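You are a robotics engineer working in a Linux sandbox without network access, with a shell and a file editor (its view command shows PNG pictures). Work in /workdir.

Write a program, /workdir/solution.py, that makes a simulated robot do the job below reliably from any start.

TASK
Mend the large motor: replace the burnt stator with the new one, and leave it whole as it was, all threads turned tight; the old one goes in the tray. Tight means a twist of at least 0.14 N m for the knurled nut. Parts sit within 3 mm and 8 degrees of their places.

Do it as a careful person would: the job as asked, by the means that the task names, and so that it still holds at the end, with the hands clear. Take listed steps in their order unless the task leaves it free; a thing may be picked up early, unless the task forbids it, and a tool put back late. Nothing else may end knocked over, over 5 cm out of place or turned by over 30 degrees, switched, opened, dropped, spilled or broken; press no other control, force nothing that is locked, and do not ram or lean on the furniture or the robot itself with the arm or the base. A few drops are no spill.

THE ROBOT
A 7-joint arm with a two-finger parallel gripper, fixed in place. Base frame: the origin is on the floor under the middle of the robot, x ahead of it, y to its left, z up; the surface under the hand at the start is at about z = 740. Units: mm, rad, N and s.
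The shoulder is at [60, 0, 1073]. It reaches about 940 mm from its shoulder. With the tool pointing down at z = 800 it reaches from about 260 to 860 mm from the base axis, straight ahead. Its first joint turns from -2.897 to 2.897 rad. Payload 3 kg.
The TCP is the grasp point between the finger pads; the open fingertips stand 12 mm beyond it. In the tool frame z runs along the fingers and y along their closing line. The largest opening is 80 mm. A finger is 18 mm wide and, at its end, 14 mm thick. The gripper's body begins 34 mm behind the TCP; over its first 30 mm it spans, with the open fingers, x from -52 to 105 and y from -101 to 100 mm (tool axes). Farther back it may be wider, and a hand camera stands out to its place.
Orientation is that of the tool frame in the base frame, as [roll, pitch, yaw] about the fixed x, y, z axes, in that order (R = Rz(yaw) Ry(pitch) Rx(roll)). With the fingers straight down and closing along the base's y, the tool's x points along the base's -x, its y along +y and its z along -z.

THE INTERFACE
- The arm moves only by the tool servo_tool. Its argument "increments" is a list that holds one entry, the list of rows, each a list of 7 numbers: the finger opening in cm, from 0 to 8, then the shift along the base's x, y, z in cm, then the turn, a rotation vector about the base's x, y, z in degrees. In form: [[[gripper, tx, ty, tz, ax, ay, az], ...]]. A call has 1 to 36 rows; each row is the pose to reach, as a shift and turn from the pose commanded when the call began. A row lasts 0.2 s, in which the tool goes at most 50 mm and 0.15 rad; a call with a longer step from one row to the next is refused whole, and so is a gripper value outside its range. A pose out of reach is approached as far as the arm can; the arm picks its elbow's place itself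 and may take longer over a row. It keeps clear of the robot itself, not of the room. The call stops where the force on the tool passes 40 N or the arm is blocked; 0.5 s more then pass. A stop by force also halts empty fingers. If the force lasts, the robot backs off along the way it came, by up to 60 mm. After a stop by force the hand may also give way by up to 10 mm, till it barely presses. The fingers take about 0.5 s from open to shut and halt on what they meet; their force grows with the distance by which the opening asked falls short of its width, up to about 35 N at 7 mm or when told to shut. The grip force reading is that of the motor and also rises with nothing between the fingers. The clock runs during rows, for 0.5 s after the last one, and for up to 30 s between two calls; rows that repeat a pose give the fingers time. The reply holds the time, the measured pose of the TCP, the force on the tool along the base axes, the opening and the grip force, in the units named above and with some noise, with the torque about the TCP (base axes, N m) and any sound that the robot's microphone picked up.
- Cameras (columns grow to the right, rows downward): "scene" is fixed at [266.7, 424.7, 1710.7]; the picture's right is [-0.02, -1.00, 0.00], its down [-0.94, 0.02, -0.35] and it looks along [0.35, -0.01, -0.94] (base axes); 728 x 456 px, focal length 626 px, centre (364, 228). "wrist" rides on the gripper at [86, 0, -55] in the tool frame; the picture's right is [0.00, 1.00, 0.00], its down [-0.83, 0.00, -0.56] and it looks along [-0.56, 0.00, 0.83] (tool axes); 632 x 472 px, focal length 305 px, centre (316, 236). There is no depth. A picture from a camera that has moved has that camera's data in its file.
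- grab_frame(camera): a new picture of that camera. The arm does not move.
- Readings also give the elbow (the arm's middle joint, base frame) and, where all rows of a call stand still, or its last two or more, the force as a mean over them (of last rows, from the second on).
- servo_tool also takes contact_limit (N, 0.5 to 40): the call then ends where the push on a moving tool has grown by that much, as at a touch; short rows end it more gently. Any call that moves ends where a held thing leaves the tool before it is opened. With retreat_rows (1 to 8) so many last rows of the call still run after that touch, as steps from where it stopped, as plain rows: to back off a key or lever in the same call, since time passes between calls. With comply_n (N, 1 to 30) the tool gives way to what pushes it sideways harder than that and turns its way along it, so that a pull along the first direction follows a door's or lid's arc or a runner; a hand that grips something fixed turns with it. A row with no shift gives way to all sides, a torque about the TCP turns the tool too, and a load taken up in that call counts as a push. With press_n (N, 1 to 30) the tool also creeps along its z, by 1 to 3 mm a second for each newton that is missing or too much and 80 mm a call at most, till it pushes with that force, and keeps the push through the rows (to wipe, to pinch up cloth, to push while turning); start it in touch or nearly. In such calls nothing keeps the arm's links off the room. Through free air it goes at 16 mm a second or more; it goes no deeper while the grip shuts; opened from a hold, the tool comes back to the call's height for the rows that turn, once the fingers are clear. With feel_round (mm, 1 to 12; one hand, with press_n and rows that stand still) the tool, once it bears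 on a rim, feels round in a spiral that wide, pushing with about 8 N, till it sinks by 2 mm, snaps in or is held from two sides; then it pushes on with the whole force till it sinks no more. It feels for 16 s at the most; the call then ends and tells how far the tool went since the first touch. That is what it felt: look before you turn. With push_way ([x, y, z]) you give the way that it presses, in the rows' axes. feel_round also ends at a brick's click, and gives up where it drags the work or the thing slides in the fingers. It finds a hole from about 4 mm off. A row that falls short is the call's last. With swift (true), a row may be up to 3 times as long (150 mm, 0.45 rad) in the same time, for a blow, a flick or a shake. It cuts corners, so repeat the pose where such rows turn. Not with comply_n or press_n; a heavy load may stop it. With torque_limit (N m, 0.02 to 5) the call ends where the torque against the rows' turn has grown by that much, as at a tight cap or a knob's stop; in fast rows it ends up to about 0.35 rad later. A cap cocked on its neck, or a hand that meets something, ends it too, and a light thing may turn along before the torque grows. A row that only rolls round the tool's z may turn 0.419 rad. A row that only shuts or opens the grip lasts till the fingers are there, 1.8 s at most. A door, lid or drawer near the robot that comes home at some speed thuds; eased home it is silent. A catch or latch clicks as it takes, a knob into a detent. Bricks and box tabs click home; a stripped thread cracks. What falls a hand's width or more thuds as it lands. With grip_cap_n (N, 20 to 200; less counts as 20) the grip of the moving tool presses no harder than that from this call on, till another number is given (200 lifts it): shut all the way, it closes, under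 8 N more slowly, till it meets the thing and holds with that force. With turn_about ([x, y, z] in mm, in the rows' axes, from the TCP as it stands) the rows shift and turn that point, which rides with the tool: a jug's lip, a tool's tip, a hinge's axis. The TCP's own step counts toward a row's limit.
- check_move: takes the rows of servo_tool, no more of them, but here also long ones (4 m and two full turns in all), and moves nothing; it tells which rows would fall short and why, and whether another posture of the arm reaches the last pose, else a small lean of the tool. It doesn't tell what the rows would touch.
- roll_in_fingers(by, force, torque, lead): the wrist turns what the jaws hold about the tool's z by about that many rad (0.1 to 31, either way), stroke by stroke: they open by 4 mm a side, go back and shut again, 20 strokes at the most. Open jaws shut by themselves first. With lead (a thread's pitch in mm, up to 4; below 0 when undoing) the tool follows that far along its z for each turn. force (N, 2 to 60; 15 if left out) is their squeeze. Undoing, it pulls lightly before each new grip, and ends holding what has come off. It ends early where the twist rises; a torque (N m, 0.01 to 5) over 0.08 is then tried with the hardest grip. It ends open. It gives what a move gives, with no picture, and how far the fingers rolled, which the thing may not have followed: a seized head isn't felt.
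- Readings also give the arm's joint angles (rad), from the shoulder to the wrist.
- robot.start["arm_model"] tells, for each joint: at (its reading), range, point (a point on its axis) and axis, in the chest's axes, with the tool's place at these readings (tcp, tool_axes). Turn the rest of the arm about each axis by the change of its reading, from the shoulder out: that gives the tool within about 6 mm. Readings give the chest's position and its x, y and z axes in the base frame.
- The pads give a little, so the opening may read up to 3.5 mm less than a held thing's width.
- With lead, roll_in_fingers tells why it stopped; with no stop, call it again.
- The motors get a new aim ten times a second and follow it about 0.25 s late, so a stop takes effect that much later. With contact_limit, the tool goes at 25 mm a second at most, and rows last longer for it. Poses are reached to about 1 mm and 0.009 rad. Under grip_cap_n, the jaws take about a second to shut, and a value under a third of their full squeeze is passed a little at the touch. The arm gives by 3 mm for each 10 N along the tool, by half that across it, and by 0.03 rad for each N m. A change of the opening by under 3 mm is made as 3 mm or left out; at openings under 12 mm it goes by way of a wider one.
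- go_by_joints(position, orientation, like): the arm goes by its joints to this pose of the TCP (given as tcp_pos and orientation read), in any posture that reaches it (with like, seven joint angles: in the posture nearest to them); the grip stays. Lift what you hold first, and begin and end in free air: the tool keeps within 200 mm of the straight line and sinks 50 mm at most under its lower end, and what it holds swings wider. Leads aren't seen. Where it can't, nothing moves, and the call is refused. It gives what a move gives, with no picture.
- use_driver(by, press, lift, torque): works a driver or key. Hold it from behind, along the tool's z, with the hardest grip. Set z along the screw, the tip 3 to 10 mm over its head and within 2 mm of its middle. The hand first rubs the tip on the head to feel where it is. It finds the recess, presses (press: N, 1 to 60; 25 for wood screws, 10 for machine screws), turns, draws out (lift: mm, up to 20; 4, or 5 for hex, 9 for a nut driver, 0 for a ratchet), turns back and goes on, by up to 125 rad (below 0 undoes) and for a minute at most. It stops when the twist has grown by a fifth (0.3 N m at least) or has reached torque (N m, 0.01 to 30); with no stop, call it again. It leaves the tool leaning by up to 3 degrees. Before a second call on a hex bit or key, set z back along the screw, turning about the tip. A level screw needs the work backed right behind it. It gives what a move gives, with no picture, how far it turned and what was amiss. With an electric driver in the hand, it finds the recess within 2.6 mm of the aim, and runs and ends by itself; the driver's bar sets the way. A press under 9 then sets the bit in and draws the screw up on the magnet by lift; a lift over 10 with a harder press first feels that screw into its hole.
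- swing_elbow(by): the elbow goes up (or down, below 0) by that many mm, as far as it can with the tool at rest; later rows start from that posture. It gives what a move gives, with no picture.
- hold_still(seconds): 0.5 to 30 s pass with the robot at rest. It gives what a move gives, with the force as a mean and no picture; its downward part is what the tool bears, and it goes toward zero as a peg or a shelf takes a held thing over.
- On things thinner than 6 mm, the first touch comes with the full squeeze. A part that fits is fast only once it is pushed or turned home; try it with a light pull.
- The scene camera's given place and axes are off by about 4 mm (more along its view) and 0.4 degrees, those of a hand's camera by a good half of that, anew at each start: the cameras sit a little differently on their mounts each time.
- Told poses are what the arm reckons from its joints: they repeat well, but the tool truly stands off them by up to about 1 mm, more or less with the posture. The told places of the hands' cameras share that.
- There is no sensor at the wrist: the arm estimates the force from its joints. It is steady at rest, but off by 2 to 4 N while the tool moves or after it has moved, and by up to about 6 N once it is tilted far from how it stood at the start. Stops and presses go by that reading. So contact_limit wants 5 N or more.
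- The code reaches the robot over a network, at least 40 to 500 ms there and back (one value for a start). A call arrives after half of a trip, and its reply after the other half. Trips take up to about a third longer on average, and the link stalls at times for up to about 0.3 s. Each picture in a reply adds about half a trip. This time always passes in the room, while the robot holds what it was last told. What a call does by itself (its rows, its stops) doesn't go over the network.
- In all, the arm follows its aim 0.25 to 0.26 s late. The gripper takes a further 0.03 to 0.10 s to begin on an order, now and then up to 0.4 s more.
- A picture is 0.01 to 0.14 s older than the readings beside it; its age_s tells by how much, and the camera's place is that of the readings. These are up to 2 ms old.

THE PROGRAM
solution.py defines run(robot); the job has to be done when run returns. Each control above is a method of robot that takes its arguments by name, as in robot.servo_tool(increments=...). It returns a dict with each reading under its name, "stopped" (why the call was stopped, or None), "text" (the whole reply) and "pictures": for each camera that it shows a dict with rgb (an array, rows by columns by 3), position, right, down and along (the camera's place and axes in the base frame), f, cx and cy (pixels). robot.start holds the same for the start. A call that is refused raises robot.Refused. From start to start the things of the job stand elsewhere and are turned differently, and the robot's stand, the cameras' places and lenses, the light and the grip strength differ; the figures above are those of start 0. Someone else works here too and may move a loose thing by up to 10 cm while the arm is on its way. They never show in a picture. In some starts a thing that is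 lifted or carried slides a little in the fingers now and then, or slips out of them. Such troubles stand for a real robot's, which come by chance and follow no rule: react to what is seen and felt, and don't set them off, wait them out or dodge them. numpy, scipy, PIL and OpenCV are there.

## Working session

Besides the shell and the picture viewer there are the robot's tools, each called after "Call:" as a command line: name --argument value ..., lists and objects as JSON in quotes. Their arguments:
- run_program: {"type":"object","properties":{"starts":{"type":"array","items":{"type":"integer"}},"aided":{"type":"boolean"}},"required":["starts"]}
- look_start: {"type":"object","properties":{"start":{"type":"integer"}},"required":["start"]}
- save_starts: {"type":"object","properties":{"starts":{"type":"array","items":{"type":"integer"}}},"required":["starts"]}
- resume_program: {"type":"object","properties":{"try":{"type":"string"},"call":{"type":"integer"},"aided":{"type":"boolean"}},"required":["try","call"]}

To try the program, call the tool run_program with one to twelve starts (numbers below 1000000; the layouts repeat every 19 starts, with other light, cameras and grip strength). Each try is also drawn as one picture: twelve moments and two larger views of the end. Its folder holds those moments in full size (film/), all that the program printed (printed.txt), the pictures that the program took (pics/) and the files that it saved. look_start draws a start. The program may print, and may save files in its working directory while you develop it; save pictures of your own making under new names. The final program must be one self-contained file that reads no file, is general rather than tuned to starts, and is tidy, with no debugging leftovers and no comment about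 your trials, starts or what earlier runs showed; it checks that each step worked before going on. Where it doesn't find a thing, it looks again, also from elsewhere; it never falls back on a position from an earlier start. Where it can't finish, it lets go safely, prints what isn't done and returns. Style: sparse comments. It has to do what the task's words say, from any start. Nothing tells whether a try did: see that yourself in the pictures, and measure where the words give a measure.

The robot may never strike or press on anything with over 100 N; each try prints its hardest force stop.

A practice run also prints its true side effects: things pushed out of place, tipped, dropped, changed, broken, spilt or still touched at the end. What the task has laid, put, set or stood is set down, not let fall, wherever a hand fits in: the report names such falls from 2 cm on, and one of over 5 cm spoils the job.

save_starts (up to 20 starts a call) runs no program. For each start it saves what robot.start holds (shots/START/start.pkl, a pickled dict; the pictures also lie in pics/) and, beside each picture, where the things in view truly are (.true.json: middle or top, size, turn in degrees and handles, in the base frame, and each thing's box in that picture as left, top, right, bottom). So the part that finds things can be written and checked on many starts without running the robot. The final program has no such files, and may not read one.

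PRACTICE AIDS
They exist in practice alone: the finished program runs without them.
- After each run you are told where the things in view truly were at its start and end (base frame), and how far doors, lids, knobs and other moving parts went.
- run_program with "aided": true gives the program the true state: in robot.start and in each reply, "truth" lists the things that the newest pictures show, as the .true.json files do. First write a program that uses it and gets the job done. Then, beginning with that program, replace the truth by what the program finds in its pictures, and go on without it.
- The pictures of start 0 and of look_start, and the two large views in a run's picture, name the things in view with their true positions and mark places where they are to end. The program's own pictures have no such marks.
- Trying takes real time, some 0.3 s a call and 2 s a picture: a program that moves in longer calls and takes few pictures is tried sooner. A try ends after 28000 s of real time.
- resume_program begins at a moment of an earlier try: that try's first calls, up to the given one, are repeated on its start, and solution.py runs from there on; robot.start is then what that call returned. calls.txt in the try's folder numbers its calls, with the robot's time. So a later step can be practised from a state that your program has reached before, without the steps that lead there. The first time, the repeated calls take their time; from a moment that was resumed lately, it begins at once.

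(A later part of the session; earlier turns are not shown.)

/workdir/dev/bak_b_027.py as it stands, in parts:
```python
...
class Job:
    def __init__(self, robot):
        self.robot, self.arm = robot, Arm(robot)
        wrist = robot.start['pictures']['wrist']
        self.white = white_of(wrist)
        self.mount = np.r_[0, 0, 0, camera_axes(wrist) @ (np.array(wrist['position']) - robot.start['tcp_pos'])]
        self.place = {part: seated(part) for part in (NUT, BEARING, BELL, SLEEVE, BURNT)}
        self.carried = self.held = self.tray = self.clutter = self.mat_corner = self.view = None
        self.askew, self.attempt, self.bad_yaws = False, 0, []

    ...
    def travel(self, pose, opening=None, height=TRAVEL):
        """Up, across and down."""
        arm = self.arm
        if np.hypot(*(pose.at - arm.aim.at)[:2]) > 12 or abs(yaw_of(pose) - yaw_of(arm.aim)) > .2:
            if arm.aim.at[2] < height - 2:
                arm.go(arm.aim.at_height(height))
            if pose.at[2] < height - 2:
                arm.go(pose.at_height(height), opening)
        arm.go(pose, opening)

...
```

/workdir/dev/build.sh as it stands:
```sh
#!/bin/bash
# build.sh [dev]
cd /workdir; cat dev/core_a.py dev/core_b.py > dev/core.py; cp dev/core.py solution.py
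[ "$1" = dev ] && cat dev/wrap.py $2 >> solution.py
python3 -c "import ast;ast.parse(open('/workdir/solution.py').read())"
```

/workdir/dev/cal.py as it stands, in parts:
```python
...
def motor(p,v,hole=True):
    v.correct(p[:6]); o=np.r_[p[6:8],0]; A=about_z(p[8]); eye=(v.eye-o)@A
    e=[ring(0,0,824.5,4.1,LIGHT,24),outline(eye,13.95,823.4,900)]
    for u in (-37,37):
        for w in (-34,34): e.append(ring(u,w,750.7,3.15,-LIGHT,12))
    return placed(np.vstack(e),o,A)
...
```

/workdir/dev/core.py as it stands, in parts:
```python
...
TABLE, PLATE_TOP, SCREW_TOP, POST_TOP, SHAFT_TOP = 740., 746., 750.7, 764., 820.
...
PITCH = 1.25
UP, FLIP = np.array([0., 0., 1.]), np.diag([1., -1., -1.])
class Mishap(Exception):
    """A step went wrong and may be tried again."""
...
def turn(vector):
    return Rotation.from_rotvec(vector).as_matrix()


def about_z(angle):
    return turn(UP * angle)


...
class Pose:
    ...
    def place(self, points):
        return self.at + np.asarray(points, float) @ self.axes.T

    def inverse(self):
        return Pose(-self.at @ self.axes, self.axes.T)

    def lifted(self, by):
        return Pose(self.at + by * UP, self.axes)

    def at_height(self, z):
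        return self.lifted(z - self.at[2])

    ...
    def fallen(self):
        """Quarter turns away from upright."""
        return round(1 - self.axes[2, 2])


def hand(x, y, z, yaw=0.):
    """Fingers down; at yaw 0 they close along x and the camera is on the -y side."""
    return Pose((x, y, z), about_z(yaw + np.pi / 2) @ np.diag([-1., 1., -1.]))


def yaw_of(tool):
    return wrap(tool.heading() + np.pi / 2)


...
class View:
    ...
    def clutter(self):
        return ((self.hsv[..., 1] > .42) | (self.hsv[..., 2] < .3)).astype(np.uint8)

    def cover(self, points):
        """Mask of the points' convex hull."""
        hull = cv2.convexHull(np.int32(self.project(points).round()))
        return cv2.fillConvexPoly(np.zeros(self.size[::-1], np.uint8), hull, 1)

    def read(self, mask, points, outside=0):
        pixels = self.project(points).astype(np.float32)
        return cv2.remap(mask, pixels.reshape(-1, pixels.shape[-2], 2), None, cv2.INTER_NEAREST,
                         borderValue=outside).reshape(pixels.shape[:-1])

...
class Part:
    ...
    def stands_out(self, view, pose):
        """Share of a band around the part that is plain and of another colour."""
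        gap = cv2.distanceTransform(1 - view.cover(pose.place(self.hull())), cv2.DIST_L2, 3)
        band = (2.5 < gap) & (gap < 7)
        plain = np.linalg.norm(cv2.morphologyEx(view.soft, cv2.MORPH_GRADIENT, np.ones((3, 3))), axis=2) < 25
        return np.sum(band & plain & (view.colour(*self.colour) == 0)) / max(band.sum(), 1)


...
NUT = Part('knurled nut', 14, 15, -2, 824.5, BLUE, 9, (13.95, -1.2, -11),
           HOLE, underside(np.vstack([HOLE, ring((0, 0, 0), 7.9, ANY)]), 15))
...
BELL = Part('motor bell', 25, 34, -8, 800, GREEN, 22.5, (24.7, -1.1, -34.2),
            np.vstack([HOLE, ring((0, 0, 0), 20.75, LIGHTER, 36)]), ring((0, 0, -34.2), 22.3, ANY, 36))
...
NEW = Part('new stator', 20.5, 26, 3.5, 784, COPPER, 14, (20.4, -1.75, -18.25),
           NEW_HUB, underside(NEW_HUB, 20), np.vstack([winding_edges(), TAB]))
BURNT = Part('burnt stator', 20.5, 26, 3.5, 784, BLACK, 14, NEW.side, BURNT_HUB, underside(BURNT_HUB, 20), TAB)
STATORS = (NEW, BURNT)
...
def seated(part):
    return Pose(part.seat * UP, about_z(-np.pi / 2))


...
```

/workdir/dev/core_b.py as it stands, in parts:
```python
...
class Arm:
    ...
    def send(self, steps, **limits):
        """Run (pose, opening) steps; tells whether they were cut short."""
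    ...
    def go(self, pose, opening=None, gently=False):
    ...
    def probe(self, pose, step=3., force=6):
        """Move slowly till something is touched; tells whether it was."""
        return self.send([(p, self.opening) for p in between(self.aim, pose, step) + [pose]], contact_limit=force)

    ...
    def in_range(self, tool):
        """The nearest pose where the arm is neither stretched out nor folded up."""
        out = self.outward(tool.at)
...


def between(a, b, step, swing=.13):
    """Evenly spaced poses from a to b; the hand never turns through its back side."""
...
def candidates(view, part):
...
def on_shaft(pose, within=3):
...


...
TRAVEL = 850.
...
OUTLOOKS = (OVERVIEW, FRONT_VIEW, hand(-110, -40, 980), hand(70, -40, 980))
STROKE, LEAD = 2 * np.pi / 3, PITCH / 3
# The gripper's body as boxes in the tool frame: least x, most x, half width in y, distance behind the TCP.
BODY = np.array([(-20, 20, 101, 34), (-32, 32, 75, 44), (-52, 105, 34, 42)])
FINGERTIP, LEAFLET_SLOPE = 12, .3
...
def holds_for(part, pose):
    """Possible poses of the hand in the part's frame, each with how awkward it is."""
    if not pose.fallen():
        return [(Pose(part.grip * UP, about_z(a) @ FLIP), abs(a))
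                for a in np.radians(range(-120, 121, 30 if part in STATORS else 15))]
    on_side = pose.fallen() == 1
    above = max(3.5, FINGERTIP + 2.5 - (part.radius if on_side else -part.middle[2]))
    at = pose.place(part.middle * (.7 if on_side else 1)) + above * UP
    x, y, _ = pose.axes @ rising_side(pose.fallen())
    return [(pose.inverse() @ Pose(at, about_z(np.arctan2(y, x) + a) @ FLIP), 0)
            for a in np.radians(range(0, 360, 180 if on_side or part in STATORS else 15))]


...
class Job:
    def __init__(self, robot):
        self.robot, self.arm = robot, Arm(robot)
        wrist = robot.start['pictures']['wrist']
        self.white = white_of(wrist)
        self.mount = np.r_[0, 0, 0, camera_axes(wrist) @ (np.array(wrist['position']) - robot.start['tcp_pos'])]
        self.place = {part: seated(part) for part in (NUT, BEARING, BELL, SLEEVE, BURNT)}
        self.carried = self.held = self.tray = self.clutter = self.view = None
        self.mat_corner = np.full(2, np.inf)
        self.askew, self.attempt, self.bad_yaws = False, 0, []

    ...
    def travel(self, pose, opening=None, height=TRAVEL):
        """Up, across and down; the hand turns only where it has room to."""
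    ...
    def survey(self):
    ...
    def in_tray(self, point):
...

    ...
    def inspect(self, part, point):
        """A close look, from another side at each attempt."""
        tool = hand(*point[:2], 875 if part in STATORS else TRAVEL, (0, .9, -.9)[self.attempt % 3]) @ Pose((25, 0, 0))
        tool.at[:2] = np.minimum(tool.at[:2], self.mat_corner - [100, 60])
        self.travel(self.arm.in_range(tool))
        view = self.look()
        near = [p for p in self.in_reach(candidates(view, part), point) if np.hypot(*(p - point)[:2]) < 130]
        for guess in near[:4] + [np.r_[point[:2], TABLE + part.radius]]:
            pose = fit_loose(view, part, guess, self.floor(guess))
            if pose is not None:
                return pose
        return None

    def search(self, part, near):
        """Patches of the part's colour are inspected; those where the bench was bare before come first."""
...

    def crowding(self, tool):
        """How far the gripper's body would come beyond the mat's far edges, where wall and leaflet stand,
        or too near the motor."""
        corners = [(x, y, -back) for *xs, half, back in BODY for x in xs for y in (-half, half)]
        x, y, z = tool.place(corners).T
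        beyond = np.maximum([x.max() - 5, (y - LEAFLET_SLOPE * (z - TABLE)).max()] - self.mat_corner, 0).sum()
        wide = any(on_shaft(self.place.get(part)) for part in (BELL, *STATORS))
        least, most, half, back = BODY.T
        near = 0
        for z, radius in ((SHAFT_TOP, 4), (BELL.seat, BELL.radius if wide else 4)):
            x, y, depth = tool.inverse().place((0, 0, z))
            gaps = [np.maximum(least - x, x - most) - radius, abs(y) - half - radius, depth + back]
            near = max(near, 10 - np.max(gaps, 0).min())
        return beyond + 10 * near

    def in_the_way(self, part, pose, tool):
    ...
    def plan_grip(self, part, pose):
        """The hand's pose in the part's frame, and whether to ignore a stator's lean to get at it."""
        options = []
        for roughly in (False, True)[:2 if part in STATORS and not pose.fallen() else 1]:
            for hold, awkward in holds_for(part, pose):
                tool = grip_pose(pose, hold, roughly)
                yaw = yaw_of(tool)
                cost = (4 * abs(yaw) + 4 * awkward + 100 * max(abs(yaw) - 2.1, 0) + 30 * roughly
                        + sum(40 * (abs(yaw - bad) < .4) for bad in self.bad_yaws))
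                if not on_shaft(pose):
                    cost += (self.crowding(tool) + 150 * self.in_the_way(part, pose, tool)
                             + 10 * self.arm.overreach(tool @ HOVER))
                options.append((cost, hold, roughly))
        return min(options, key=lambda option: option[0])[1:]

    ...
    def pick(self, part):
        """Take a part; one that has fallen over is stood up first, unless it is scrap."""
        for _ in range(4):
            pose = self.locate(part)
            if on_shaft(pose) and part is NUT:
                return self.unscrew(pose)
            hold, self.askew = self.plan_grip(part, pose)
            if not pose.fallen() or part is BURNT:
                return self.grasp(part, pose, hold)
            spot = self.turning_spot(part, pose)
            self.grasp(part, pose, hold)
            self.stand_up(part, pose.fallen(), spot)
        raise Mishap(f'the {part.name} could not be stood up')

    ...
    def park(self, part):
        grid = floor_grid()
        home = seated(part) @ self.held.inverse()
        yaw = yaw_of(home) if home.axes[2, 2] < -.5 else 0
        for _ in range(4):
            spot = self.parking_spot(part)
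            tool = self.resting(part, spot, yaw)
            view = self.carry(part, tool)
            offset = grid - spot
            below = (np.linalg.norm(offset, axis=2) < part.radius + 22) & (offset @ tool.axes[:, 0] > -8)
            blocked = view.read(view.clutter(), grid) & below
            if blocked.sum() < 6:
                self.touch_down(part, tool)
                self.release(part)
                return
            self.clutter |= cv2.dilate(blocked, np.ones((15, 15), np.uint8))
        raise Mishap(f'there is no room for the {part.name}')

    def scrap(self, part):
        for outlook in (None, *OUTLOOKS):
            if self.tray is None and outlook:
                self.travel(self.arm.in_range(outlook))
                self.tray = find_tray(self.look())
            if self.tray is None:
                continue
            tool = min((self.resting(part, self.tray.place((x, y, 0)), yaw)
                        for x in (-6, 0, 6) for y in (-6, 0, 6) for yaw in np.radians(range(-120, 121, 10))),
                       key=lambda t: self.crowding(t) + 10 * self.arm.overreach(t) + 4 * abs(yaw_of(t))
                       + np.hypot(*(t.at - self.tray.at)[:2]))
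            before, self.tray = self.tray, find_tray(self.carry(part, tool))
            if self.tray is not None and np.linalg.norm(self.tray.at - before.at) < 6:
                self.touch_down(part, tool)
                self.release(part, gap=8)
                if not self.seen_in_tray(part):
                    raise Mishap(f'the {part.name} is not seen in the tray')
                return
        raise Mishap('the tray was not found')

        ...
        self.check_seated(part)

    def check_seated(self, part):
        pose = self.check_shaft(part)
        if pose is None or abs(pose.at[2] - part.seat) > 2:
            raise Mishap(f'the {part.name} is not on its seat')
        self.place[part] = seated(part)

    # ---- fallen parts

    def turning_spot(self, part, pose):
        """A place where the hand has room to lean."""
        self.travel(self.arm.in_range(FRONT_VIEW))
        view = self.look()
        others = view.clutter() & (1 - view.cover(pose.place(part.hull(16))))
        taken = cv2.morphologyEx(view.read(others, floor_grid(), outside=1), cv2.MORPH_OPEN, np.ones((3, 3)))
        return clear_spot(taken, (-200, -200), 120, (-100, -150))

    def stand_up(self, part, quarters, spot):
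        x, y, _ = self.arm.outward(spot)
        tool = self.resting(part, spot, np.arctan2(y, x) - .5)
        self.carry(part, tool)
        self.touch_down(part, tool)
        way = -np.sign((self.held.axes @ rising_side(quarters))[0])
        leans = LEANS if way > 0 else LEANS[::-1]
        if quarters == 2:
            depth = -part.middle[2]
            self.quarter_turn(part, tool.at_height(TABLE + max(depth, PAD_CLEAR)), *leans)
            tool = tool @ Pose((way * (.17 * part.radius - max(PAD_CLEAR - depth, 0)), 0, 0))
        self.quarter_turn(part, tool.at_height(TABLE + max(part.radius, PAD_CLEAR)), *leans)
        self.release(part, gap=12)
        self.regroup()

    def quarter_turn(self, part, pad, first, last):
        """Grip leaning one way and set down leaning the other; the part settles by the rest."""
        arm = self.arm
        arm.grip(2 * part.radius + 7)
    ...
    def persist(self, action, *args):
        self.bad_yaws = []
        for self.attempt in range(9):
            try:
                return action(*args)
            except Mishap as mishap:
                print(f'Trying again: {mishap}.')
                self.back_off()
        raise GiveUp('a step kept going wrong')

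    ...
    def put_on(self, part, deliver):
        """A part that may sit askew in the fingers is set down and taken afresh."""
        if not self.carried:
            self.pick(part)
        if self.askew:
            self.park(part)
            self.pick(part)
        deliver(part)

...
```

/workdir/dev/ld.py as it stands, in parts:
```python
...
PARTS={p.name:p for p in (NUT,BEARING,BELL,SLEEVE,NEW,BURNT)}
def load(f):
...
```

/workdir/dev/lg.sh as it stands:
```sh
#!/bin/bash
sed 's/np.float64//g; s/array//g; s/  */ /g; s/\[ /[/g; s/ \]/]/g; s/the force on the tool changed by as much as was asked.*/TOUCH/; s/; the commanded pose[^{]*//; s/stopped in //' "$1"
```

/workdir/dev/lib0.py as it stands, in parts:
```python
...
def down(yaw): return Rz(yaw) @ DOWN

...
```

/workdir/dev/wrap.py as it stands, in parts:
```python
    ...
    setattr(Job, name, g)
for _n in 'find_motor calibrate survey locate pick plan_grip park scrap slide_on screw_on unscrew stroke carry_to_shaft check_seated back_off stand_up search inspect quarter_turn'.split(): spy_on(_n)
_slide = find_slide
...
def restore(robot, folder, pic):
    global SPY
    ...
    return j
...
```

```bash
cd /workdir; cp dev/bak_b_027.py dev/core_b.py; python3 - <<'E'
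p='dev/core_b.py'; s=open(p).read()
def rep(a,b,n=1):
    global s
    assert s.count(a)==n,(a,s.count(a))
    s=s.replace(a,b)
rep('''        self.carried = self.held = self.tray = self.clutter = self.mat_corner = self.view = None
''','''        self.carried = self.held = self.tray = self.clutter = self.view = None
        self.mat_corner = np.full(2, np.inf)
''')
rep('''        """Up, across and down."""
        arm = self.arm
        if np.hypot(*(pose.at - arm.aim.at)[:2]) > 12 or abs(yaw_of(pose) - yaw_of(arm.aim)) > .2:
            if arm.aim.at[2] < height - 2:
                arm.go(arm.aim.at_height(height))
            if pose.at[2] < height - 2:
                arm.go(pose.at_height(height), opening)
''','''        """Up, across and down; near the wall the hand draws back to where it has room to turn."""
        arm = self.arm
        if self.barred(pose):
            self.bad_yaws.append(yaw_of(pose))
            raise Mishap('the hand has no room there')
        if np.hypot(*(pose.at - arm.aim.at)[:2]) > 12 or abs(yaw_of(pose) - yaw_of(arm.aim)) > .2:
            if arm.aim.at[2] < height - 2:
                arm.go(arm.aim.at_height(height))
            over = pose.at_height(max(pose.at[2], height))
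            if any(self.barred(p) for p in between(arm.aim, over, 20)):
                arm.go(self.roomy(arm.aim))
                arm.go(self.roomy(over))
            if pose.at[2] < height - 2:
                arm.go(over, opening)
''')
rep('''        tool.at[:2] = np.minimum(tool.at[:2], self.mat_corner - [100, 60])
        self.travel(self.arm.in_range(tool))
''','''        self.travel(self.arm.in_range(self.roomy(tool)))
''')
rep('''    def crowding(self, tool):
        """How far the gripper's body would come beyond the mat's far edges, where wall and leaflet stand,
        or too near the motor."""
        corners = [(x, y, -back) for *xs, half, back in BODY for x in xs for y in (-half, half)]
        x, y, z = tool.place(corners).T
        beyond = np.maximum([x.max() - 5, (y - LEAFLET_SLOPE * (z - TABLE)).max()] - self.mat_corner, 0).sum()
''','''    def overhang(self, tool):
        """How far the gripper's body would come beyond the mat's far edges, where wall and leaflet stand."""
        corners = [(x, y, -back) for *xs, half, back in BODY for x in xs for y in (-half, half)]
        x, y, z = tool.place(corners).T
        return np.maximum([x.max() - 5, (y - LEAFLET_SLOPE * (z - TABLE)).max()] - self.mat_corner, 0).sum()

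    def barred(self, tool):
        return self.overhang(tool.at_height(max(tool.at[2], TRAVEL))) > 4

    def roomy(self, tool):
        return Pose(np.minimum(tool.at, [*self.mat_corner - (105, 65), np.inf]), tool.axes)

    def crowding(self, tool):
        """A cost for coming near the wall, the leaflet or the motor."""
''')
rep('''        return beyond + 10 * near
''','''        return self.overhang(tool) + 10 * near + 500 * self.barred(tool)
''')
rep('''        return [(Pose(part.grip * UP, about_z(a) @ FLIP), abs(a))
                for a in np.radians(range(-120, 121, 30 if part in STATORS else 15))]
''','''        return [(Pose(part.grip * UP, about_z(a) @ FLIP), abs(a))
                for a in np.radians(range(-180, 180, 30) if part in STATORS else range(-120, 121, 15))]
''')
rep('''                cost = (4 * abs(yaw) + 4 * awkward + 100 * max(abs(yaw) - 2.1, 0) + 30 * roughly
''','''                cost = (4 * abs(yaw) + 4 * awkward + 100 * max(abs(yaw) - TWIST, 0) + 30 * (roughly or awkward > TWIST)
''')
rep('''STROKE, LEAD = 2 * np.pi / 3, PITCH / 3
''','''STROKE, LEAD = 2 * np.pi / 3, PITCH / 3
TWIST, YAWS = 2.1, np.radians(range(-120, 121, 10))
''')
rep('''for y in (-6, 0, 6) for yaw in np.radians(range(-120, 121, 10))),''','''for y in (-6, 0, 6) for yaw in YAWS),''')
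rep('''        yaw = yaw_of(home) if home.axes[2, 2] < -.5 else 0
''','''        yaw = np.clip(yaw_of(home), -1.6, 1.6) if home.axes[2, 2] < -.5 else 0
''')
rep('''        if self.askew:
            self.park(part)
''','''        if self.askew or abs(yaw_of(seated(part) @ self.held.inverse())) > TWIST:
            self.park(part)
''')
rep('''            hold, self.askew = self.plan_grip(part, pose)
''','''            if len(self.bad_yaws) > 1 and not on_shaft(pose):
                self.drag_clear(part, pose)
                continue
            hold, self.askew = self.plan_grip(part, pose)
''')
rep('''    # ---- fallen parts
''','''    # ---- fallen parts

    def drag_clear(self, part, pose):
        """Draw a part out of a tight place, with the shut fingers on top of it."""
        arm, middle, hull = self.arm, pose.place(part.middle), pose.place(part.hull())
        ways, top = [about_z(a)[0] for a in np.radians(range(0, 360, 15))], hull[:, 2].max()
        spots = [middle + shift * way for way in ways[::3] for shift in (0, .8 * part.radius)]
        tool = min((hand(*spot[:2], top + FINGERTIP, yaw) for spot in spots for yaw in YAWS),
                   key=lambda t: self.crowding(t) + abs(yaw_of(t)) + np.hypot(*(t.at - middle)[:2]))
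        others = self.view.clutter() & (1 - self.view.cover(pose.place(part.hull(3))))
        shift = (self.tray.at - middle) * [1, 1, 0] if self.in_tray(middle) else 40 * min(
            ways, key=lambda way: self.crowding(Pose(tool.at + 40 * way - FINGERTIP * UP, tool.axes))
            + 300 * self.view.read(others, hull + np.outer((20, 40), way)[:, None]).mean())
        self.bad_yaws = []
        self.travel(tool.at_height(TRAVEL), 0)
        if not arm.probe(tool.lifted(-5), step=4) or arm.tool.at[2] > tool.at[2] + 4:
            raise Mishap(f'the fingers did not come down on the {part.name}')
        arm.send([(p, 0) for p in between(arm.aim, Pose(arm.aim.at + shift, arm.aim.axes), 4)], press_n=5)
        self.place[part] = Pose(pose.at + shift, pose.axes)
        arm.go(arm.aim.at_height(TRAVEL))
''')
open(p,'w').write(s)
E
sed -i 's/ search inspect quarter_turn/ search inspect quarter_turn drag_clear/; s/if name in (.stand_up., .quarter_turn.)/if name in ("stand_up", "quarter_turn", "drag_clear")/' dev/wrap.py
cat > dev/e6.py <<'E'

@guarded
def run(robot):
    j = restore(robot, '027_start2', PIC)
    j.arm.opening = 10; j.survey()
    j.place = {BELL: seated(BELL), NEW: seated(NEW), NUT: Pose((17, -62, 755)), BURNT: Pose((105, 15, 760))}
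    for part in (NUT, BURNT):
        for j.attempt in range(3):
            pose = j.inspect(part, j.place[part].at)
            if pose: break
        j.drag_clear(part, pose)
        j.inspect(part, j.place[part].at)
    j.persist(j.take_off, BURNT, j.scrap)
    j.persist(j.put_on, NUT, j.screw_on)
E
dev/lg.sh runs/027_start2/log.txt | grep "^30[0-3] " | cut -c1-60
```

```text
300 557.7 servo [10.1 -37.9 851.2] yaw 39.9 tilt 0.1 F [0.8 
301 559.4 servo {'conta': 20} [9.9 -38.2 870.2] yaw 39.9 til
302 560.8 servo [29.6 -53.5 849.4] yaw 51.7 tilt 0.3 F [1.8 
303 pic v058 wrist
```

```bash
cd /workdir; echo "PIC = 58" >> dev/e6.py; dev/build.sh dev dev/e6.py
```

```text
(no output)
```

Call:
resume_program --try "027_start2" --call 302 --aided true

```text
start 2: the program ran to its end; ended at 821 s after 112 calls; force stops 0; side effects: none; picture: runs/028_start2/film.png
truly, at the start (base frame, mm): new stator middle [515.0, 344.0, 752.0], turned 79.0 degrees; motor bell middle [626.0, 395.0, 783.0], turned -45.0 degrees; ball bearing middle [626.0, 395.0, 804.0], turned -45.0 degrees; knurled nut middle [626.0, 395.0, 817.0], turned -45.0 degrees; burnt stator middle [621.0, 390.0, 771.0], turned -45.0 degrees; scrap top [693.0, 292.0, 744.0], turned -67.0 degrees; yellow plug middle [420.0, 522.0, 745.0], turned -45.0 degrees; yellow plug middle [392.0, 550.0, 745.0], turned -45.0 degrees; yellow plug middle [363.0, 578.0, 745.0], turned -45.0 degrees; charging lead middle [493.0, 595.0, 743.0]; charging lead middle [465.0, 623.0, 743.0]; tray middle [693.0, 292.0, 752.0], turned -67.0 degrees; charging lead middle [436.0, 651.0, 743.0]
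truly, at the end (base frame, mm): new stator middle [621.0, 390.0, 771.0], turned -45.0 degrees; spacer sleeve middle [626.0, 396.0, 790.0], turned -45.0 degrees; motor bell middle [626.0, 396.0, 783.0], turned -44.0 degrees; ball bearing middle [626.0, 396.0, 804.0], turned -45.0 degrees; knurled nut middle [626.0, 395.0, 817.0], turned 102.0 degrees; burnt stator middle [698.0, 304.0, 757.0], turned -9.0 degrees; scrap top [696.0, 296.0, 744.0], turned -66.0 degrees; tray middle [696.0, 296.0, 752.0], turned -66.0 degrees; charging lead middle [493.0, 595.0, 743.0]; yellow plug middle [566.0, 668.0, 745.0], turned -45.0 degrees; charging lead middle [465.0, 623.0, 743.0]; yellow plug middle [392.0, 550.0, 745.0], turned -45.0 degrees; motor leaflet middle [847.0, 617.0, 873.0], turned -45.0 degrees; yellow plug middle [537.0, 696.0, 745.0], turned -45.0 degrees; charging lead middle [436.0, 651.0, 743.0]; yellow plug middle [363.0, 578.0, 745.0], turned -45.0 degrees
```

```bash
cd /workdir; dev/lg.sh runs/028_start2/log.txt | grep -v "^ fit\|pic v\|after\|>> back\|>> pick\|>> loc\|^!! pick" | cut -c1-190 | head -70
```

```text
>> survey
1 563.4 servo [-19.2 -130.3 1000.7] yaw -0.4 tilt 0.1 F [2.4 1.3 0.1] Tz 0.13 w 9.9 elb -103 
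 mat [218. 204.] tray (([119.69, -20.28, 744.]), 'hd 68.2 tilt 0.0') new (([-222.25, -66.71, 763.4]), 'hd 0.0 tilt 0.0') true c [0. -7.6 771.] yaw 0 tilt 0
>> inspect knurled nut 
3 566.3 servo [17.7 -87.1 849.8] yaw -0.2 tilt 0.2 F [1.8 0.2 0.9] Tz 0.12 w 9.9 elb -95 
 found (([16.72, -61.65, 755.]), 'hd -90.0 tilt 0.0') 0 true c [16.6 -62. 747.] yaw 72 tilt 0
>> drag_clear knurled nut (([16.72, -61.65, 755.]), 'hd -90.0 tilt 0.0')
5 568.4 servo [17. -73.1 850.5] yaw -0.2 tilt 0.2 F [1.3 1.2 0.4] Tz 0.2 w 0.0 elb -94 
6 573.9 servo {'conta': 6} [17.8 -72.4 767.6] yaw -0.3 tilt 0.1 F [0.6 -0.6 0.3] Tz 0.09 w 0.0 elb -87 row 24: TOUCH
7 576.8 servo {'press': 5} [52.4 -92.1 760.8] yaw -0.3 tilt 0.1 F [1.1 1.4 0.2] Tz 0.23 w 0.0 elb -71 
8 578.5 servo [52. -92.1 849.9] yaw -0.3 tilt 0.1 F [2.3 0.6 0.2] Tz 0.09 w 0.0 elb -79 
 now true c [20.1 -62.7 747.] yaw 73 tilt 0
>> inspect knurled nut 
9 579.7 servo [51. -106.8 849.9] yaw 0.3 tilt 0.1 F [-0.3 1.4 0.2] Tz 0.11 w 0.0 elb -79 
 found (([20.99, -62.34, 755.]), 'hd -90.0 tilt 0.0') 0 true c [20.1 -62.7 747.] yaw 73 tilt 0
>> inspect burnt stator 
11 582.6 servo [104.5 -10.1 875.1] yaw 0.2 tilt 0.1 F [0.7 0.4 -0.8] Tz 0.22 w 0.0 elb -54 
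 found (([106.54, 16.29, 744.]), 'hd 128.2 tilt 0.0') 2 true c [101.7 21.2 758.] yaw 38 tilt 179
>> drag_clear burnt stator (([106.54, 16.29, 744.]), 'hd 128.2 tilt 0.0')
13 585.4 servo [105.6 16.1 850.4] yaw -10.1 tilt 0.2 F [0.2 1.2 -0.1] Tz 0.18 w 0.0 elb -52 
14 590.0 servo {'conta': 6} [106.6 16.6 783.1] yaw -10.0 tilt 0.2 F [-0.1 -2.6 0.6] Tz 0.05 w 0.0 elb -50 row 19: TOUCH
15 592.7 servo {'press': 5} [119.9 -19.5 782.1] yaw -10.0 tilt 0.4 F [1.3 0.6 4.5] Tz 0.08 w 0.0 elb -46 
16 594.2 servo [119.4 -20.7 847.6] yaw -10.0 tilt 0.2 F [2. 1.4 -0.8] Tz 0.05 w 0.0 elb -51 
17 595.4 servo [120.4 -19.2 849.7] yaw -10.0 tilt 0.2 F [1.8 0.2 -1.3] Tz 0.16 w 0.0 elb -51 
 now true c [115.3 -13.3 757.] yaw 38 tilt 180
>> inspect burnt stator 
18 596.7 servo [113.4 -45.3 875.6] yaw 0.0 tilt 0.4 F [1.1 0.4 -0.6] Tz 0.23 w 0.0 elb -55 
 found None None true c [115.3 -13.3 757.] yaw 38 tilt 180
>> inspect burnt stator 
20 601.2 servo [113.2 -45.2 875.4] yaw 0.0 tilt 0.5 F [1.1 0.4 -0.9] Tz 0.22 w 0.0 elb -55 
 found None None true c [115.3 -13.3 757.] yaw 38 tilt 180
>> search burnt stator 
22 607.1 servo [-19.7 -130.2 1000.1] yaw -0.1 tilt 0.4 F [0.6 1.6 0.6] Tz -0.03 w 0.0 elb -101 
23 608.1 go_by {'posit': [520.0, 317.8, 1000.1], 'orien': [-3.135, -0.002, -2.363], 'like': [(0.9045718352428289), 0.113, -0.3, 2.119, 0.0, 0.911, -0.183]} [-20.2 -130. 999.6] yaw 0.2 tilt 0
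24 609.2 servo [-19.8 -130. 1000.7] yaw 0.0 tilt 0.3 F [1.8 1.8 -0.3] Tz 0.1 w 0.0 elb -106 
>> inspect burnt stator 
26 612.3 servo [113.4 -38.6 875.6] yaw -0.4 tilt 0.2 F [0.3 0.3 0.6] Tz 0.13 w 0.0 elb -62 
 found None None true c [115.3 -13.3 757.] yaw 38 tilt 180
>> inspect burnt stator 
28 617.1 servo [4.6 -35.1 875.3] yaw -0.4 tilt 0.2 F [0.6 0.4 0.5] Tz 0.27 w 0.0 elb -104 
 found (([119.78, -19.84, 743.92]), 'hd 122.1 tilt 0.0') 2 true c [115.3 -13.3 757.] yaw 38 tilt 180
>> plan_grip burnt stator (([119.78, -19.84, 743.92]), 'hd 122.1 tilt 0.0')
 plan roughly False tool yaw 32 crowd 0
30 621.1 servo [120.7 -20. 850.1] yaw 31.7 tilt 0.0 F [1.4 0.1 0.8] Tz 0.01 w 57.1 elb -41 
31 622.4 servo [120.6 -19.9 794.8] yaw 31.6 tilt 0.1 F [1.7 1.4 0.7] Tz 0.2 w 57.1 elb -35 
33 625.3 servo {'conta': 6} [120.6 -19.3 758.7] yaw 31.6 tilt 0.0 F [-0.2 -0.2 0.5] Tz 0.24 w 57.1 elb -35 
34 626.8 servo [120.5 -19.3 758.6] yaw 31.6 tilt 0.0 F [-0.1 -0.1 0.3] Tz 0.24 w 40.0 elb -35 
35 628.7 servo [120.1 -19.7 862.5] yaw 31.6 tilt 0.1 F [0.5 1.1 -2.] Tz 0.02 w 40.0 elb -43 
>> scrap burnt stator
36 629.9 servo [120.1 -20.3 862.] yaw 29.8 tilt 0.1 F [0.4 1. -1.8] Tz 0.11 w 40.0 elb -44 
38 631.7 servo [119.5 -20.3 792.3] yaw 29.8 tilt 0.0 F [0.9 0.6 -0.3] Tz 0.22 w 40.0 elb -36 
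39 635.4 servo {'conta': 6} [120.2 -19.7 758.5] yaw 29.8 tilt 0.0 F [2.8 -0.1 0.1] Tz 0.14 w 40.0 elb -36 row 15: TOUCH
40 636.7 servo [120.1 -20.4 758.3] yaw 29.8 tilt 0.0 F [2. 1. -0.8] Tz 0.09 w 49.0 elb -35 
41 638.4 servo [119.9 -20.6 849.9] yaw 29.8 tilt 0.0 F [1.1 0.6 -0.7] Tz -0.04 w 49.0 elb -43 
>> inspect knurled nut 
43 640.7 servo [51.5 -107.1 849.8] yaw -0.1 tilt 0.2 F [1.6 1.4 1.8] Tz -0.03 w 49.0 elb -85 
 found (([21.24, -61.8 , 755.]), 'hd -90.0 tilt 0.0') 0 true c [20.1 -62.7 747.] yaw 73 tilt 0
>> plan_grip knurled nut (([21.24, -61.8 , 755.]), 'hd -90.0 tilt 0.0')
 plan roughly False tool yaw -15 crowd 150
45 643.2 servo [20.7 -62.8 849.9] yaw -15.0 tilt 0.1 F [0.9 2.2 0.5] Tz 0.11 w 44.1 elb -105 
46 646.7 servo {'conta': 6} [20.8 -62.8 788.7] yaw -14.9 tilt 0.1 F [1.4 1. 0.8] Tz 0.1 w 44.1 elb -99 
48 649.6 servo {'conta': 6} [21.1 -63.1 754.3] yaw -15.0 tilt 0.4 F [2.6 0.9 3.9] Tz 0.18 w 44.1 elb -96 
49 651.1 servo [21.5 -62.7 754.3] yaw -15.0 tilt 0.4 F [1.8 0.2 4.4] Tz 0.19 w 27.0 elb -96 
50 652.9 servo [20.3 -63.6 850.7] yaw -15.1 tilt 0.0 F [0.4 -0.1 0.2] Tz -0.01 w 27.0 elb -104 
>> screw_on knurled nut
>> carry_to_shaft knurled nut (([0. , 0. , 822.5]), 'hd -30.0 tilt 0.0')
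51 656.0 servo [-0.1 -0.5 850.8] yaw 59.7 tilt 0.0 F [0.5 0.4 0.1] Tz 0.1 w 27.0 elb -75 
 slide knurled nut [-1.51 0.45 -1.95] hd 0.0 tilt 1.8
53 659.5 servo {'conta': 6} [0.2 -0.4 831.6] yaw 59.7 tilt 0.0 F [0.6 0.4 1.1] Tz 0.17 w 27.0 elb -74 row 12: TOUCH
54 660.6 servo [0.2 -0.5 831.6] yaw 60.1 tilt 0.1 F [3.5 1.2 2.4] Tz 0.13 w 27.0 elb -74 
```

```bash
cd /workdir; cat dev/t7.py | head -40; cat dev/t8.py | head -30; cat > dev/t12.py <<'E'
from ld import *
import sys
# all inspections where the part was truly close by: print the scores
for lg in sorted(glob.glob('runs/02[4-9]_*/log.txt')+glob.glob('runs/03*/log.txt')):
    L=open(lg).read().split('\n')
    for i,l in enumerate(L):
        if l.startswith('>> inspect'):
            part=PARTS[l[11:].strip()]
            blk=L[i+1:i+60]; pic=next((re.search(r'pic (v\d+)',t) for t in blk if 'pic v' in t),None); fl=next((t for t in blk if t.startswith('    found')),None)
            if not pic or not fl: continue
            g=re.search(r'true c \[(.*?)\] yaw (\S+) tilt (\S+)',fl)
            if not g: continue
            c=np.array(g[1].split(),float); tilt=float(g[3])
            if 'None None' not in fl or c[2]<700: continue
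            v=load(lg[:-7]+pic[1]+'.pkl')
            if np.hypot(*(v.tool.at-c)[:2])>110: continue
            pts=[p for p in candidates(v,part) if np.hypot(*(p-c)[:2])<25]
            floor=744 if 90<c[0]<190 and part is BURNT and abs(c[1])<100 else 740
            p=pts[0] if pts else np.r_[c[:2],750]
            (s,a),(f,r)=(w(v,part,p,floor) for w in (fit_standing,fit_fallen))
            print(lg[5:-8],pic[1],part.name,c,tilt,'cand',len(pts),'stand %.2f'%a,'fallen %.2f'%r,f.fallen(),'err %.1f'%np.hypot(*(f.place(part.middle)-c)[:2]),'alone %.2f'%part.stands_out(v,f))
E
cat dev/core_a.py dev/core_b.py > dev/core.py; python3 dev/t12.py
```

```text
# all candidates of all parts in 'locate' pictures: compare with truth
from ld import *
import sys
from multiprocessing import Pool
def truth(v):
    return {t['name']:(v.F.inverse().place(t['centre']),t['tilt']) for t in v.d['truth'] or [] if t['name'] in PARTS}
def one(f):
    v=load(f); T=truth(v); out=[]
    if v.tool.at[2]>900 or v.tool.at[2]<840 or v.d['w']<5: return out
    for p in PARTS.values():
        for pt in candidates(v,p):
            if np.hypot(*(pt-v.tool.at)[:2])>135: continue
            real=p.name in T and np.hypot(*(T[p.name][0]-pt)[:2])<20
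            if real and T[p.name][0][2]>768: continue
            fl=TRAY_FLOOR if p is BURNT and real else TABLE
            (S,a),(P,b)=fit_standing(v,p,pt,fl),fit_fallen(v,p,pt,fl)
            out.append((f,p.name,real,T[p.name][1] if real else -1,round(float(a),2),round(float(b),2),P.fallen(),pt[:2].round().tolist(),(S.at,S.axes),(P.at,P.axes)))
    return out
if __name__=='__main__':
    fs=[f for f,l in pics('runs/018_*','>> locate')]
    fs=fs[1::2]+fs[::4]+glob.glob('runs/018_start9/v0[23]*.pkl')+glob.glob('runs/018_start14/v0[234]*.pkl')+[i[0] for i in list(tagged('runs/022_*'))+list(tagged('runs/023_*')) if i[2]!='upright']
    fs=sorted(set(fs)); print(len(fs),flush=True)
    with Pool(2) as P: R=[r for o in P.imap_unordered(one,fs) for r in o]
    pickle.dump(R,open('/tmp/t7.pkl','wb'))
from ld import *
R=pickle.load(open('/tmp/t7.pkl','rb'))
def feats(v,p,P):
    m=v.cover(P.place(p.hull()))
    return round(float(p.stands_out(v,P)),2),round(float(v.colour(*p.colour)[m>0].mean()),2)
for name in sorted({r[1] for r in R}):
    p=PARTS[name]; print('==',name)
    T=[(r[5],*feats(load(r[0]),p,Pose(*r[9]))) for r in R if r[1]==name and r[2] and (r[3]>20 and not (r[3]>170 and p in (SLEEVE,BEARING)))]
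    print(' true',len(T),sorted(T,key=lambda t:min(t[:2]))[:9])
    F=[(r[5],*feats(load(r[0]),p,Pose(*r[9])),r[0][7:-4],r[7]) for r in R if r[1]==name and not r[2] and r[5]>.55]
    print(' false',len(F),sorted(F,key=lambda t:-min(t[:2]))[:4])
    F=[(r[4],*feats(load(r[0]),p,Pose(*r[8]))) for r in R if r[1]==name and not r[2] and r[4]>.5]
    print(' false standing',F[:5])
    T=[(r[4],*feats(load(r[0]),p,Pose(*r[8]))) for r in R if r[1]==name and r[2] and r[3]<20]
    print(' true standing',len(T),sorted(T,key=lambda t:min(t[:2]))[:6],'max rival gap',max([round(r[5]-r[4],2) for r in R if r[1]==name and r[2] and r[3]<20 and r[4]>.6],default=0))
024_start16 v025 burnt stator [128.8  54.9 756. ] 10.0 cand 1 stand 0.88 fallen 0.68 1 err 11.3 alone 0.41
024_start16 v028 burnt stator [128.8  54.9 756. ] 10.0 cand 1 stand 0.90 fallen 0.76 2 err 11.2 alone 0.35
024_start16 v034 burnt stator [128.8  54.9 756. ] 10.0 cand 1 stand 0.88 fallen 0.72 1 err 2.4 alone 0.47
024_start16 v038 burnt stator [128.8  54.9 756. ] 10.0 cand 1 stand 0.88 fallen 0.74 2 err 12.6 alone 0.60
024_start16 v044 burnt stator [128.8  54.9 756. ] 10.0 cand 1 stand 0.97 fallen 0.69 1 err 12.5 alone 0.35
024_start16 v046 burnt stator [128.8  54.9 756. ] 10.0 cand 1 stand 0.96 fallen 0.72 1 err 6.3 alone 0.27
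024_start16 v052 burnt stator [128.8  54.9 756. ] 10.0 cand 1 stand 0.88 fallen 0.73 2 err 11.8 alone 0.31
024_start16 v054 burnt stator [128.8  54.9 756. ] 10.0 cand 1 stand 0.91 fallen 0.78 2 err 11.0 alone 0.33
024_start16 v060 burnt stator [128.8  54.9 756. ] 10.0 cand 1 stand 0.88 fallen 0.64 1 err 9.0 alone 0.43
024_start16 v063 burnt stator [128.8  54.9 756. ] 10.0 cand 1 stand 0.88 fallen 0.70 2 err 12.4 alone 0.60
024_start16 v068 burnt stator [128.8  54.9 756. ] 10.0 cand 1 stand 0.96 fallen 0.82 1 err 12.8 alone 0.43
024_start16 v071 burnt stator [128.8  54.9 756. ] 10.0 cand 1 stand 0.95 fallen 0.66 1 err 9.7 alone 0.37
024_start16 v077 burnt stator [128.8  54.9 756. ] 10.0 cand 1 stand 0.90 fallen 0.68 1 err 10.3 alone 0.39
024_start16 v081 burnt stator [128.8  54.9 756. ] 10.0 cand 1 stand 0.88 fallen 0.70 1 err 3.7 alone 0.39
024_start16 v081 burnt stator [128.8  54.9 756. ] 10.0 cand 1 stand 0.88 fallen 0.70 1 err 3.7 alone 0.39
024_start16 v084 burnt stator [128.8  54.9 756. ] 10.0 cand 1 stand 0.88 fallen 0.70 2 err 12.3 alone 0.62
024_start4 v026 burnt stator [110.1 -90.4 756. ] 10.0 cand 1 stand 0.86 fallen 0.72 1 err 14.1 alone 0.38
024_start4 v028 burnt stator [110.1 -90.4 756. ] 10.0 cand 1 stand 0.88 fallen 0.70 2 err 9.7 alone 0.61
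024_start7 v024 burnt stator [145.7  74.1 757. ] 179.0 cand 1 stand 0.66 fallen 0.78 2 err 6.9 alone 0.52
024_start7 v027 burnt stator [145.7  74.1 757. ] 179.0 cand 1 stand 0.00 fallen 0.85 2 err 6.9 alone 0.70
024_start7 v029 burnt stator [145.7  74.1 757. ] 179.0 cand 1 stand 0.63 fallen 0.85 2 err 6.8 alone 0.52
024_start7 v029 burnt stator [145.7  74.1 757. ] 179.0 cand 1 stand 0.63 fallen 0.85 2 err 6.8 alone 0.52
024_start7 v029 burnt stator [145.7  74.1 757. ] 179.0 cand 1 stand 0.63 fallen 0.85 2 err 6.8 alone 0.52
024_start7 v029 burnt stator [145.7  74.1 757. ] 179.0 cand 1 stand 0.63 fallen 0.85 2 err 6.8 alone 0.52
024_start7 v029 burnt stator [145.7  74.1 757. ] 179.0 cand 1 stand 0.63 fallen 0.85 2 err 6.8 alone 0.52
024_start7 v033 burnt stator [145.7  74.1 757. ] 179.0 cand 1 stand 0.54 fallen 0.82 2 err 7.0 alone 0.58
024_start7 v034 burnt stator [145.7  74.1 757. ] 179.0 cand 1 stand 0.00 fallen 0.82 2 err 7.2 alone 0.49
024_start7 v034 burnt stator [145.7  74.1 757. ] 179.0 cand 1 stand 0.00 fallen 0.82 2 err 7.2 alone 0.49
024_start7 v044 burnt stator [145.7  74.1 757. ] 179.0 cand 1 stand 0.59 fallen 0.78 2 err 7.3 alone 0.54
024_start7 v047 burnt stator [145.7  74.1 757. ] 179.0 cand 1 stand 0.66 fallen 0.83 2 err 7.0 alone 0.49
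024_start7 v050 burnt stator [145.7  74.1 757. ] 179.0 cand 1 stand 0.00 fallen 0.81 2 err 7.5 alone 0.51
024_start7 v052 burnt stator [145.7  74.1 757. ] 179.0 cand 1 stand 0.64 fallen 0.90 2 err 7.4 alone 0.52
024_start7 v052 burnt stator [145.7  74.1 757. ] 179.0 cand 1 stand 0.64 fallen 0.90 2 err 7.4 alone 0.52
024_start7 v056 burnt stator [145.7  74.1 757. ] 179.0 cand 1 stand 0.59 fallen 0.81 2 err 7.6 alone 0.58
025_start16 v017 motor bell [-183.6  -43.   757. ] 180.0 cand 1 stand 0.00 fallen 0.71 2 err 0.8 alone 0.87
025_start4 v056 motor bell [ -92.  -116.8  765. ] 90.0 cand 0 stand 0.00 fallen 0.86 1 err 0.3 alone 1.00
026_start15 v015 motor bell [-213.8 -157.2  757. ] 180.0 cand 1 stand 0.47 fallen 0.72 2 err 0.2 alone 0.92
026_start15 v017 motor bell [-281.7 -138.6  757. ] 180.0 cand 1 stand 0.00 fallen 0.69 2 err 0.6 alone 0.89
026_start15 v031 burnt stator [-94.7 -65.7 752. ] 10.0 cand 1 stand 0.47 fallen 0.58 1 err 12.7 alone 0.43
026_start16 v009 knurled nut [ -23.3 -174.4  747. ] 0.0 cand 0 stand 0.24 fallen 0.34 1 err 5.1 alone 0.84
026_start16 v019 motor bell [-181.8 -145.1  757. ] 180.0 cand 1 stand 0.00 fallen 0.72 2 err 1.9 alone 0.89
026_start3 v013 motor bell [-198.8 -122.8  757. ] 180.0 cand 1 stand 0.00 fallen 0.71 1 err 9.8 alone 0.68
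026_start7 v022 motor bell [-258.6 -134.4  757. ] 180.0 cand 1 stand 0.00 fallen 0.72 1 err 12.5 alone 0.82
027_start18 v025 burnt stator [ 174.5 -130.4  753. ] 180.0 cand 1 stand 0.00 fallen 0.66 2 err 7.9 alone 0.84
027_start18 v035 burnt stator [ 174.5 -130.4  753. ] 180.0 cand 1 stand 0.00 fallen 0.63 2 err 7.8 alone 0.85
027_start18 v037 burnt stator [ 174.5 -130.4  753. ] 180.0 cand 1 stand 0.00 fallen 0.73 2 err 7.7 alone 0.83
027_start18 v047 burnt stator [ 174.5 -130.4  753. ] 180.0 cand 1 stand 0.00 fallen 0.59 2 err 8.0 alone 0.88
027_start18 v049 burnt stator [ 174.5 -130.4  753. ] 180.0 cand 1 stand 0.00 fallen 0.68 2 err 8.1 alone 0.86
027_start2 v022 burnt stator [101.   20.5 758. ] 179.0 cand 1 stand 0.69 fallen 0.81 2 err 7.1 alone 0.51
027_start2 v024 burnt stator [101.   20.5 758. ] 179.0 cand 1 stand 0.66 fallen 0.84 2 err 7.4 alone 0.52
028_start2 v005 burnt stator [115.3 -13.3 757. ] 180.0 cand 1 stand 0.00 fallen 0.76 1 err 16.2 alone 0.68
028_start2 v006 burnt stator [115.3 -13.3 757. ] 180.0 cand 1 stand 0.00 fallen 0.69 2 err 7.5 alone 0.67
028_start2 v008 burnt stator [115.3 -13.3 757. ] 180.0 cand 1 stand 0.00 fallen 0.71 2 err 7.3 alone 0.72
```

```bash
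cd /workdir; ls -la /tmp/t7.pkl; python3 dev/t8.py 2>&1 | sed 's/np.float64//g' | cut -c1-420
```

```text
-rw-r--r-- 1 agent agent 274268 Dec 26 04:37 /tmp/t7.pkl
== ball bearing
 true 3 [(1.0, 0.86, 0.0), (0.99, 0.88, 0.11), (0.92, 0.99, 0.01)]
 false 115 [(0.66, 0.65, 0.02, '8_start15/v012', [-54.0, 94.0]), (0.64, 0.64, 0.05, '3_start6/v021', [-220.0, -184.0]), (0.82, 0.61, 0.04, '8_start9/v016', [-48.0, 83.0]), (0.7, 0.6, 0.03, '8_start14/v008', [9.0, 109.0])]
 false standing []
 true standing 40 [(0.8, 1.0, 0.16), (0.81, 0.93, 0.2), (1.0, 0.81, 0.22), (0.81, 0.99, 0.19), (0.81, 1.0, 0.18), (0.82, 1.0, 0.23)] max rival gap -0.03
== burnt stator
 true 0 []
 false 38 [(0.72, 0.74, 0.69, '8_start14/v020', [26.0, -30.0]), (0.66, 0.79, 0.36, '8_start15/v008', [-40.0, 87.0]), (0.64, 0.7, 0.17, '8_start9/v020', [-6.0, -4.0]), (0.62, 0.76, 0.2, '2_start6/v013', [-182.0, -206.0])]
 false standing []
 true standing 5 [(0.27, 0.77, 0.52), (0.3, 0.78, 0.53), (0.31, 0.78, 0.54), (0.32, 0.78, 0.53), (0.33, 0.74, 0.52)] max rival gap 0
== knurled nut
 true 10 [(0.86, 0.95, 0.65), (0.88, 0.91, 0.66), (0.98, 0.89, 0.74), (1.0, 0.89, 0.77), (0.94, 0.9, 0.7), (0.94, 0.9, 0.65), (0.9, 0.99, 0.53), (0.94, 0.99, 0.68), (0.97, 1.0, 0.76)]
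 false 0 []
 false standing []
 true standing 69 [(0.34, 0.86, 0.76), (0.5, 0.95, 0.8), (0.58, 0.97, 0.83), (0.73, 0.98, 0.82), (1.0, 0.76, 0.7), (0.78, 0.98, 0.82)] max rival gap -0.14
== motor bell
 true 21 [(0.79, 0.57, 0.41), (0.64, 0.86, 0.43), (0.77, 0.96, 0.44), (0.78, 0.96, 0.44), (0.8, 0.95, 0.42), (0.8, 0.95, 0.44), (0.81, 0.94, 0.44), (0.81, 0.96, 0.44), (0.81, 0.96, 0.44)]
 false 0 []
 false standing []
 true standing 19 [(0.73, 0.95, 0.64), (0.85, 0.97, 0.69), (0.85, 0.99, 0.7), (0.85, 1.0, 0.6), (0.86, 0.97, 0.7), (0.87, 0.96, 0.71)] max rival gap -0.1
== new stator
 true 19 [(0.6, 0.94, 0.19), (0.8, 0.62, 0.29), (0.67, 0.82, 0.25), (0.7, 0.68, 0.24), (0.68, 0.95, 0.28), (0.78, 0.93, 0.4), (0.94, 0.81, 0.4), (0.84, 0.95, 0.43), (0.84, 0.94, 0.28)]
 false 47 [(0.7, 0.75, 0.16, '8_start10/v026', [-6.0, -34.0]), (0.7, 0.64, 0.2, '8_start11/v014', [-0.0, 22.0]), (0.68, 0.64, 0.16, '8_start9/v014', [1.0, 23.0]), (0.64, 0.84, 0.34, '2_start6/v033', [-258.0, -76.0])]
 false standing []
 true standing 32 [(0.0, 0.78, 0.13), (0.0, 0.74, 0.18), (0.0, 0.86, 0.26), (0.46, 0.92, 0.22), (0.48, 0.69, 0.29), (0.63, 0.93, 0.28)] max rival gap 0.07
== spacer sleeve
 true 5 [(0.97, 0.82, 0.83), (1.0, 0.85, 0.87), (1.0, 0.95, 0.88), (1.0, 0.97, 0.93), (0.99, 0.99, 0.89)]
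 false 122 [(0.82, 0.74, 0.28, '8_start14/v020', [-51.0, 19.0]), (0.82, 0.63, 1.0, '8_start9/v036', [-235.0, -58.0]), (0.84, 0.62, 0.98, '3_start6/v011', [-275.0, -59.0]), (0.76, 0.61, 0.8, '3_start6/v010', [-312.0, -61.0])]
 false standing [(0.51, 0.34, 0.35), (0.61, 0.36, 0.31), (0.51, 0.39, 0.44), (0.54, 0.35, 0.49), (0.55, 0.39, 0.35)]
 true standing 12 [(1.0, 0.82, 0.98), (0.97, 0.98, 0.97), (0.97, 1.0, 0.91), (0.99, 0.98, 0.95), (1.0, 0.98, 0.93), (1.0, 0.99, 0.96)] max rival gap -0.2
```

```bash
cd /workdir; python3 - <<'E'
p='dev/core_b.py'; s=open(p).read()
def rep(a,b,n=1):
    global s
    assert s.count(a)==n,(a,s.count(a))
    s=s.replace(a,b)
rep("abs(yaw_of(t)) + np.hypot(*(t.at - middle)[:2]))","abs(yaw_of(t)) + 5 * np.hypot(*(t.at - middle)[:2]))")
rep("""        arm.send([(p, 0) for p in between(arm.aim, Pose(arm.aim.at + shift, arm.aim.axes), 4)], press_n=5)
""","""        path = [arm.aim] * 5 + between(arm.aim, Pose(arm.aim.at + shift, arm.aim.axes), 3)
        arm.send([(p, 0) for p in path], press_n=7)
""")
rep("for self.attempt in range(9):","for self.attempt in range(12):")
open(p,'w').write(s)
E
cat > dev/e6.py <<'E'

@guarded
def run(robot):
    j = restore(robot, '027_start2', 58)
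    j.arm.opening = 10; j.survey()
    j.place = {BELL: seated(BELL), NEW: seated(NEW), NUT: Pose((17, -62, 755)), BURNT: Pose((105, 15, 760))}
    for part in (NUT, NUT, NUT):
        pose = j.inspect(part, j.place[part].at)
        j.drag_clear(part, pose)
    j.inspect(part, j.place[part].at)
E
dev/build.sh dev dev/e6.py
```

```text
(no output)
```

Call:
resume_program --try "027_start2" --call 302 --aided true

```text
start 2: the program ran to its end; ended at 615 s after 25 calls; force stops 1, the hardest at 40 N; side effects: none; picture: runs/029_start2/film.png
truly, at the start (base frame, mm): new stator middle [515.0, 344.0, 752.0], turned 79.0 degrees; motor bell middle [626.0, 395.0, 783.0], turned -45.0 degrees; ball bearing middle [626.0, 395.0, 804.0], turned -45.0 degrees; knurled nut middle [626.0, 395.0, 817.0], turned -45.0 degrees; burnt stator middle [621.0, 390.0, 771.0], turned -45.0 degrees; scrap top [693.0, 292.0, 744.0], turned -67.0 degrees; yellow plug middle [420.0, 522.0, 745.0], turned -45.0 degrees; yellow plug middle [392.0, 550.0, 745.0], turned -45.0 degrees; yellow plug middle [363.0, 578.0, 745.0], turned -45.0 degrees; charging lead middle [493.0, 595.0, 743.0]; charging lead middle [465.0, 623.0, 743.0]; tray middle [693.0, 292.0, 752.0], turned -67.0 degrees; charging lead middle [436.0, 651.0, 743.0]
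truly, at the end (base frame, mm): new stator middle [621.0, 390.0, 771.0], turned -45.0 degrees; motor bell middle [626.0, 396.0, 783.0], turned -45.0 degrees; ball bearing middle [626.0, 396.0, 804.0], turned -45.0 degrees; knurled nut middle [599.0, 328.0, 747.0], turned 17.0 degrees; burnt stator middle [713.0, 338.0, 758.0], turned -7.0 degrees; scrap top [696.0, 296.0, 744.0], turned -66.0 degrees; tray middle [696.0, 297.0, 752.0], turned -66.0 degrees; yellow plug middle [420.0, 522.0, 745.0], turned -45.0 degrees; charging lead middle [493.0, 595.0, 743.0]; yellow plug middle [392.0, 550.0, 745.0], turned -45.0 degrees; charging lead middle [465.0, 623.0, 743.0]; yellow plug middle [363.0, 578.0, 745.0], turned -45.0 degrees; yellow plug middle [566.0, 668.0, 745.0], turned -45.0 degrees; charging lead middle [436.0, 651.0, 743.0]; motor leaflet middle [847.0, 617.0, 873.0], turned -45.0 degrees; yellow plug middle [537.0, 696.0, 745.0], turned -45.0 degrees
```

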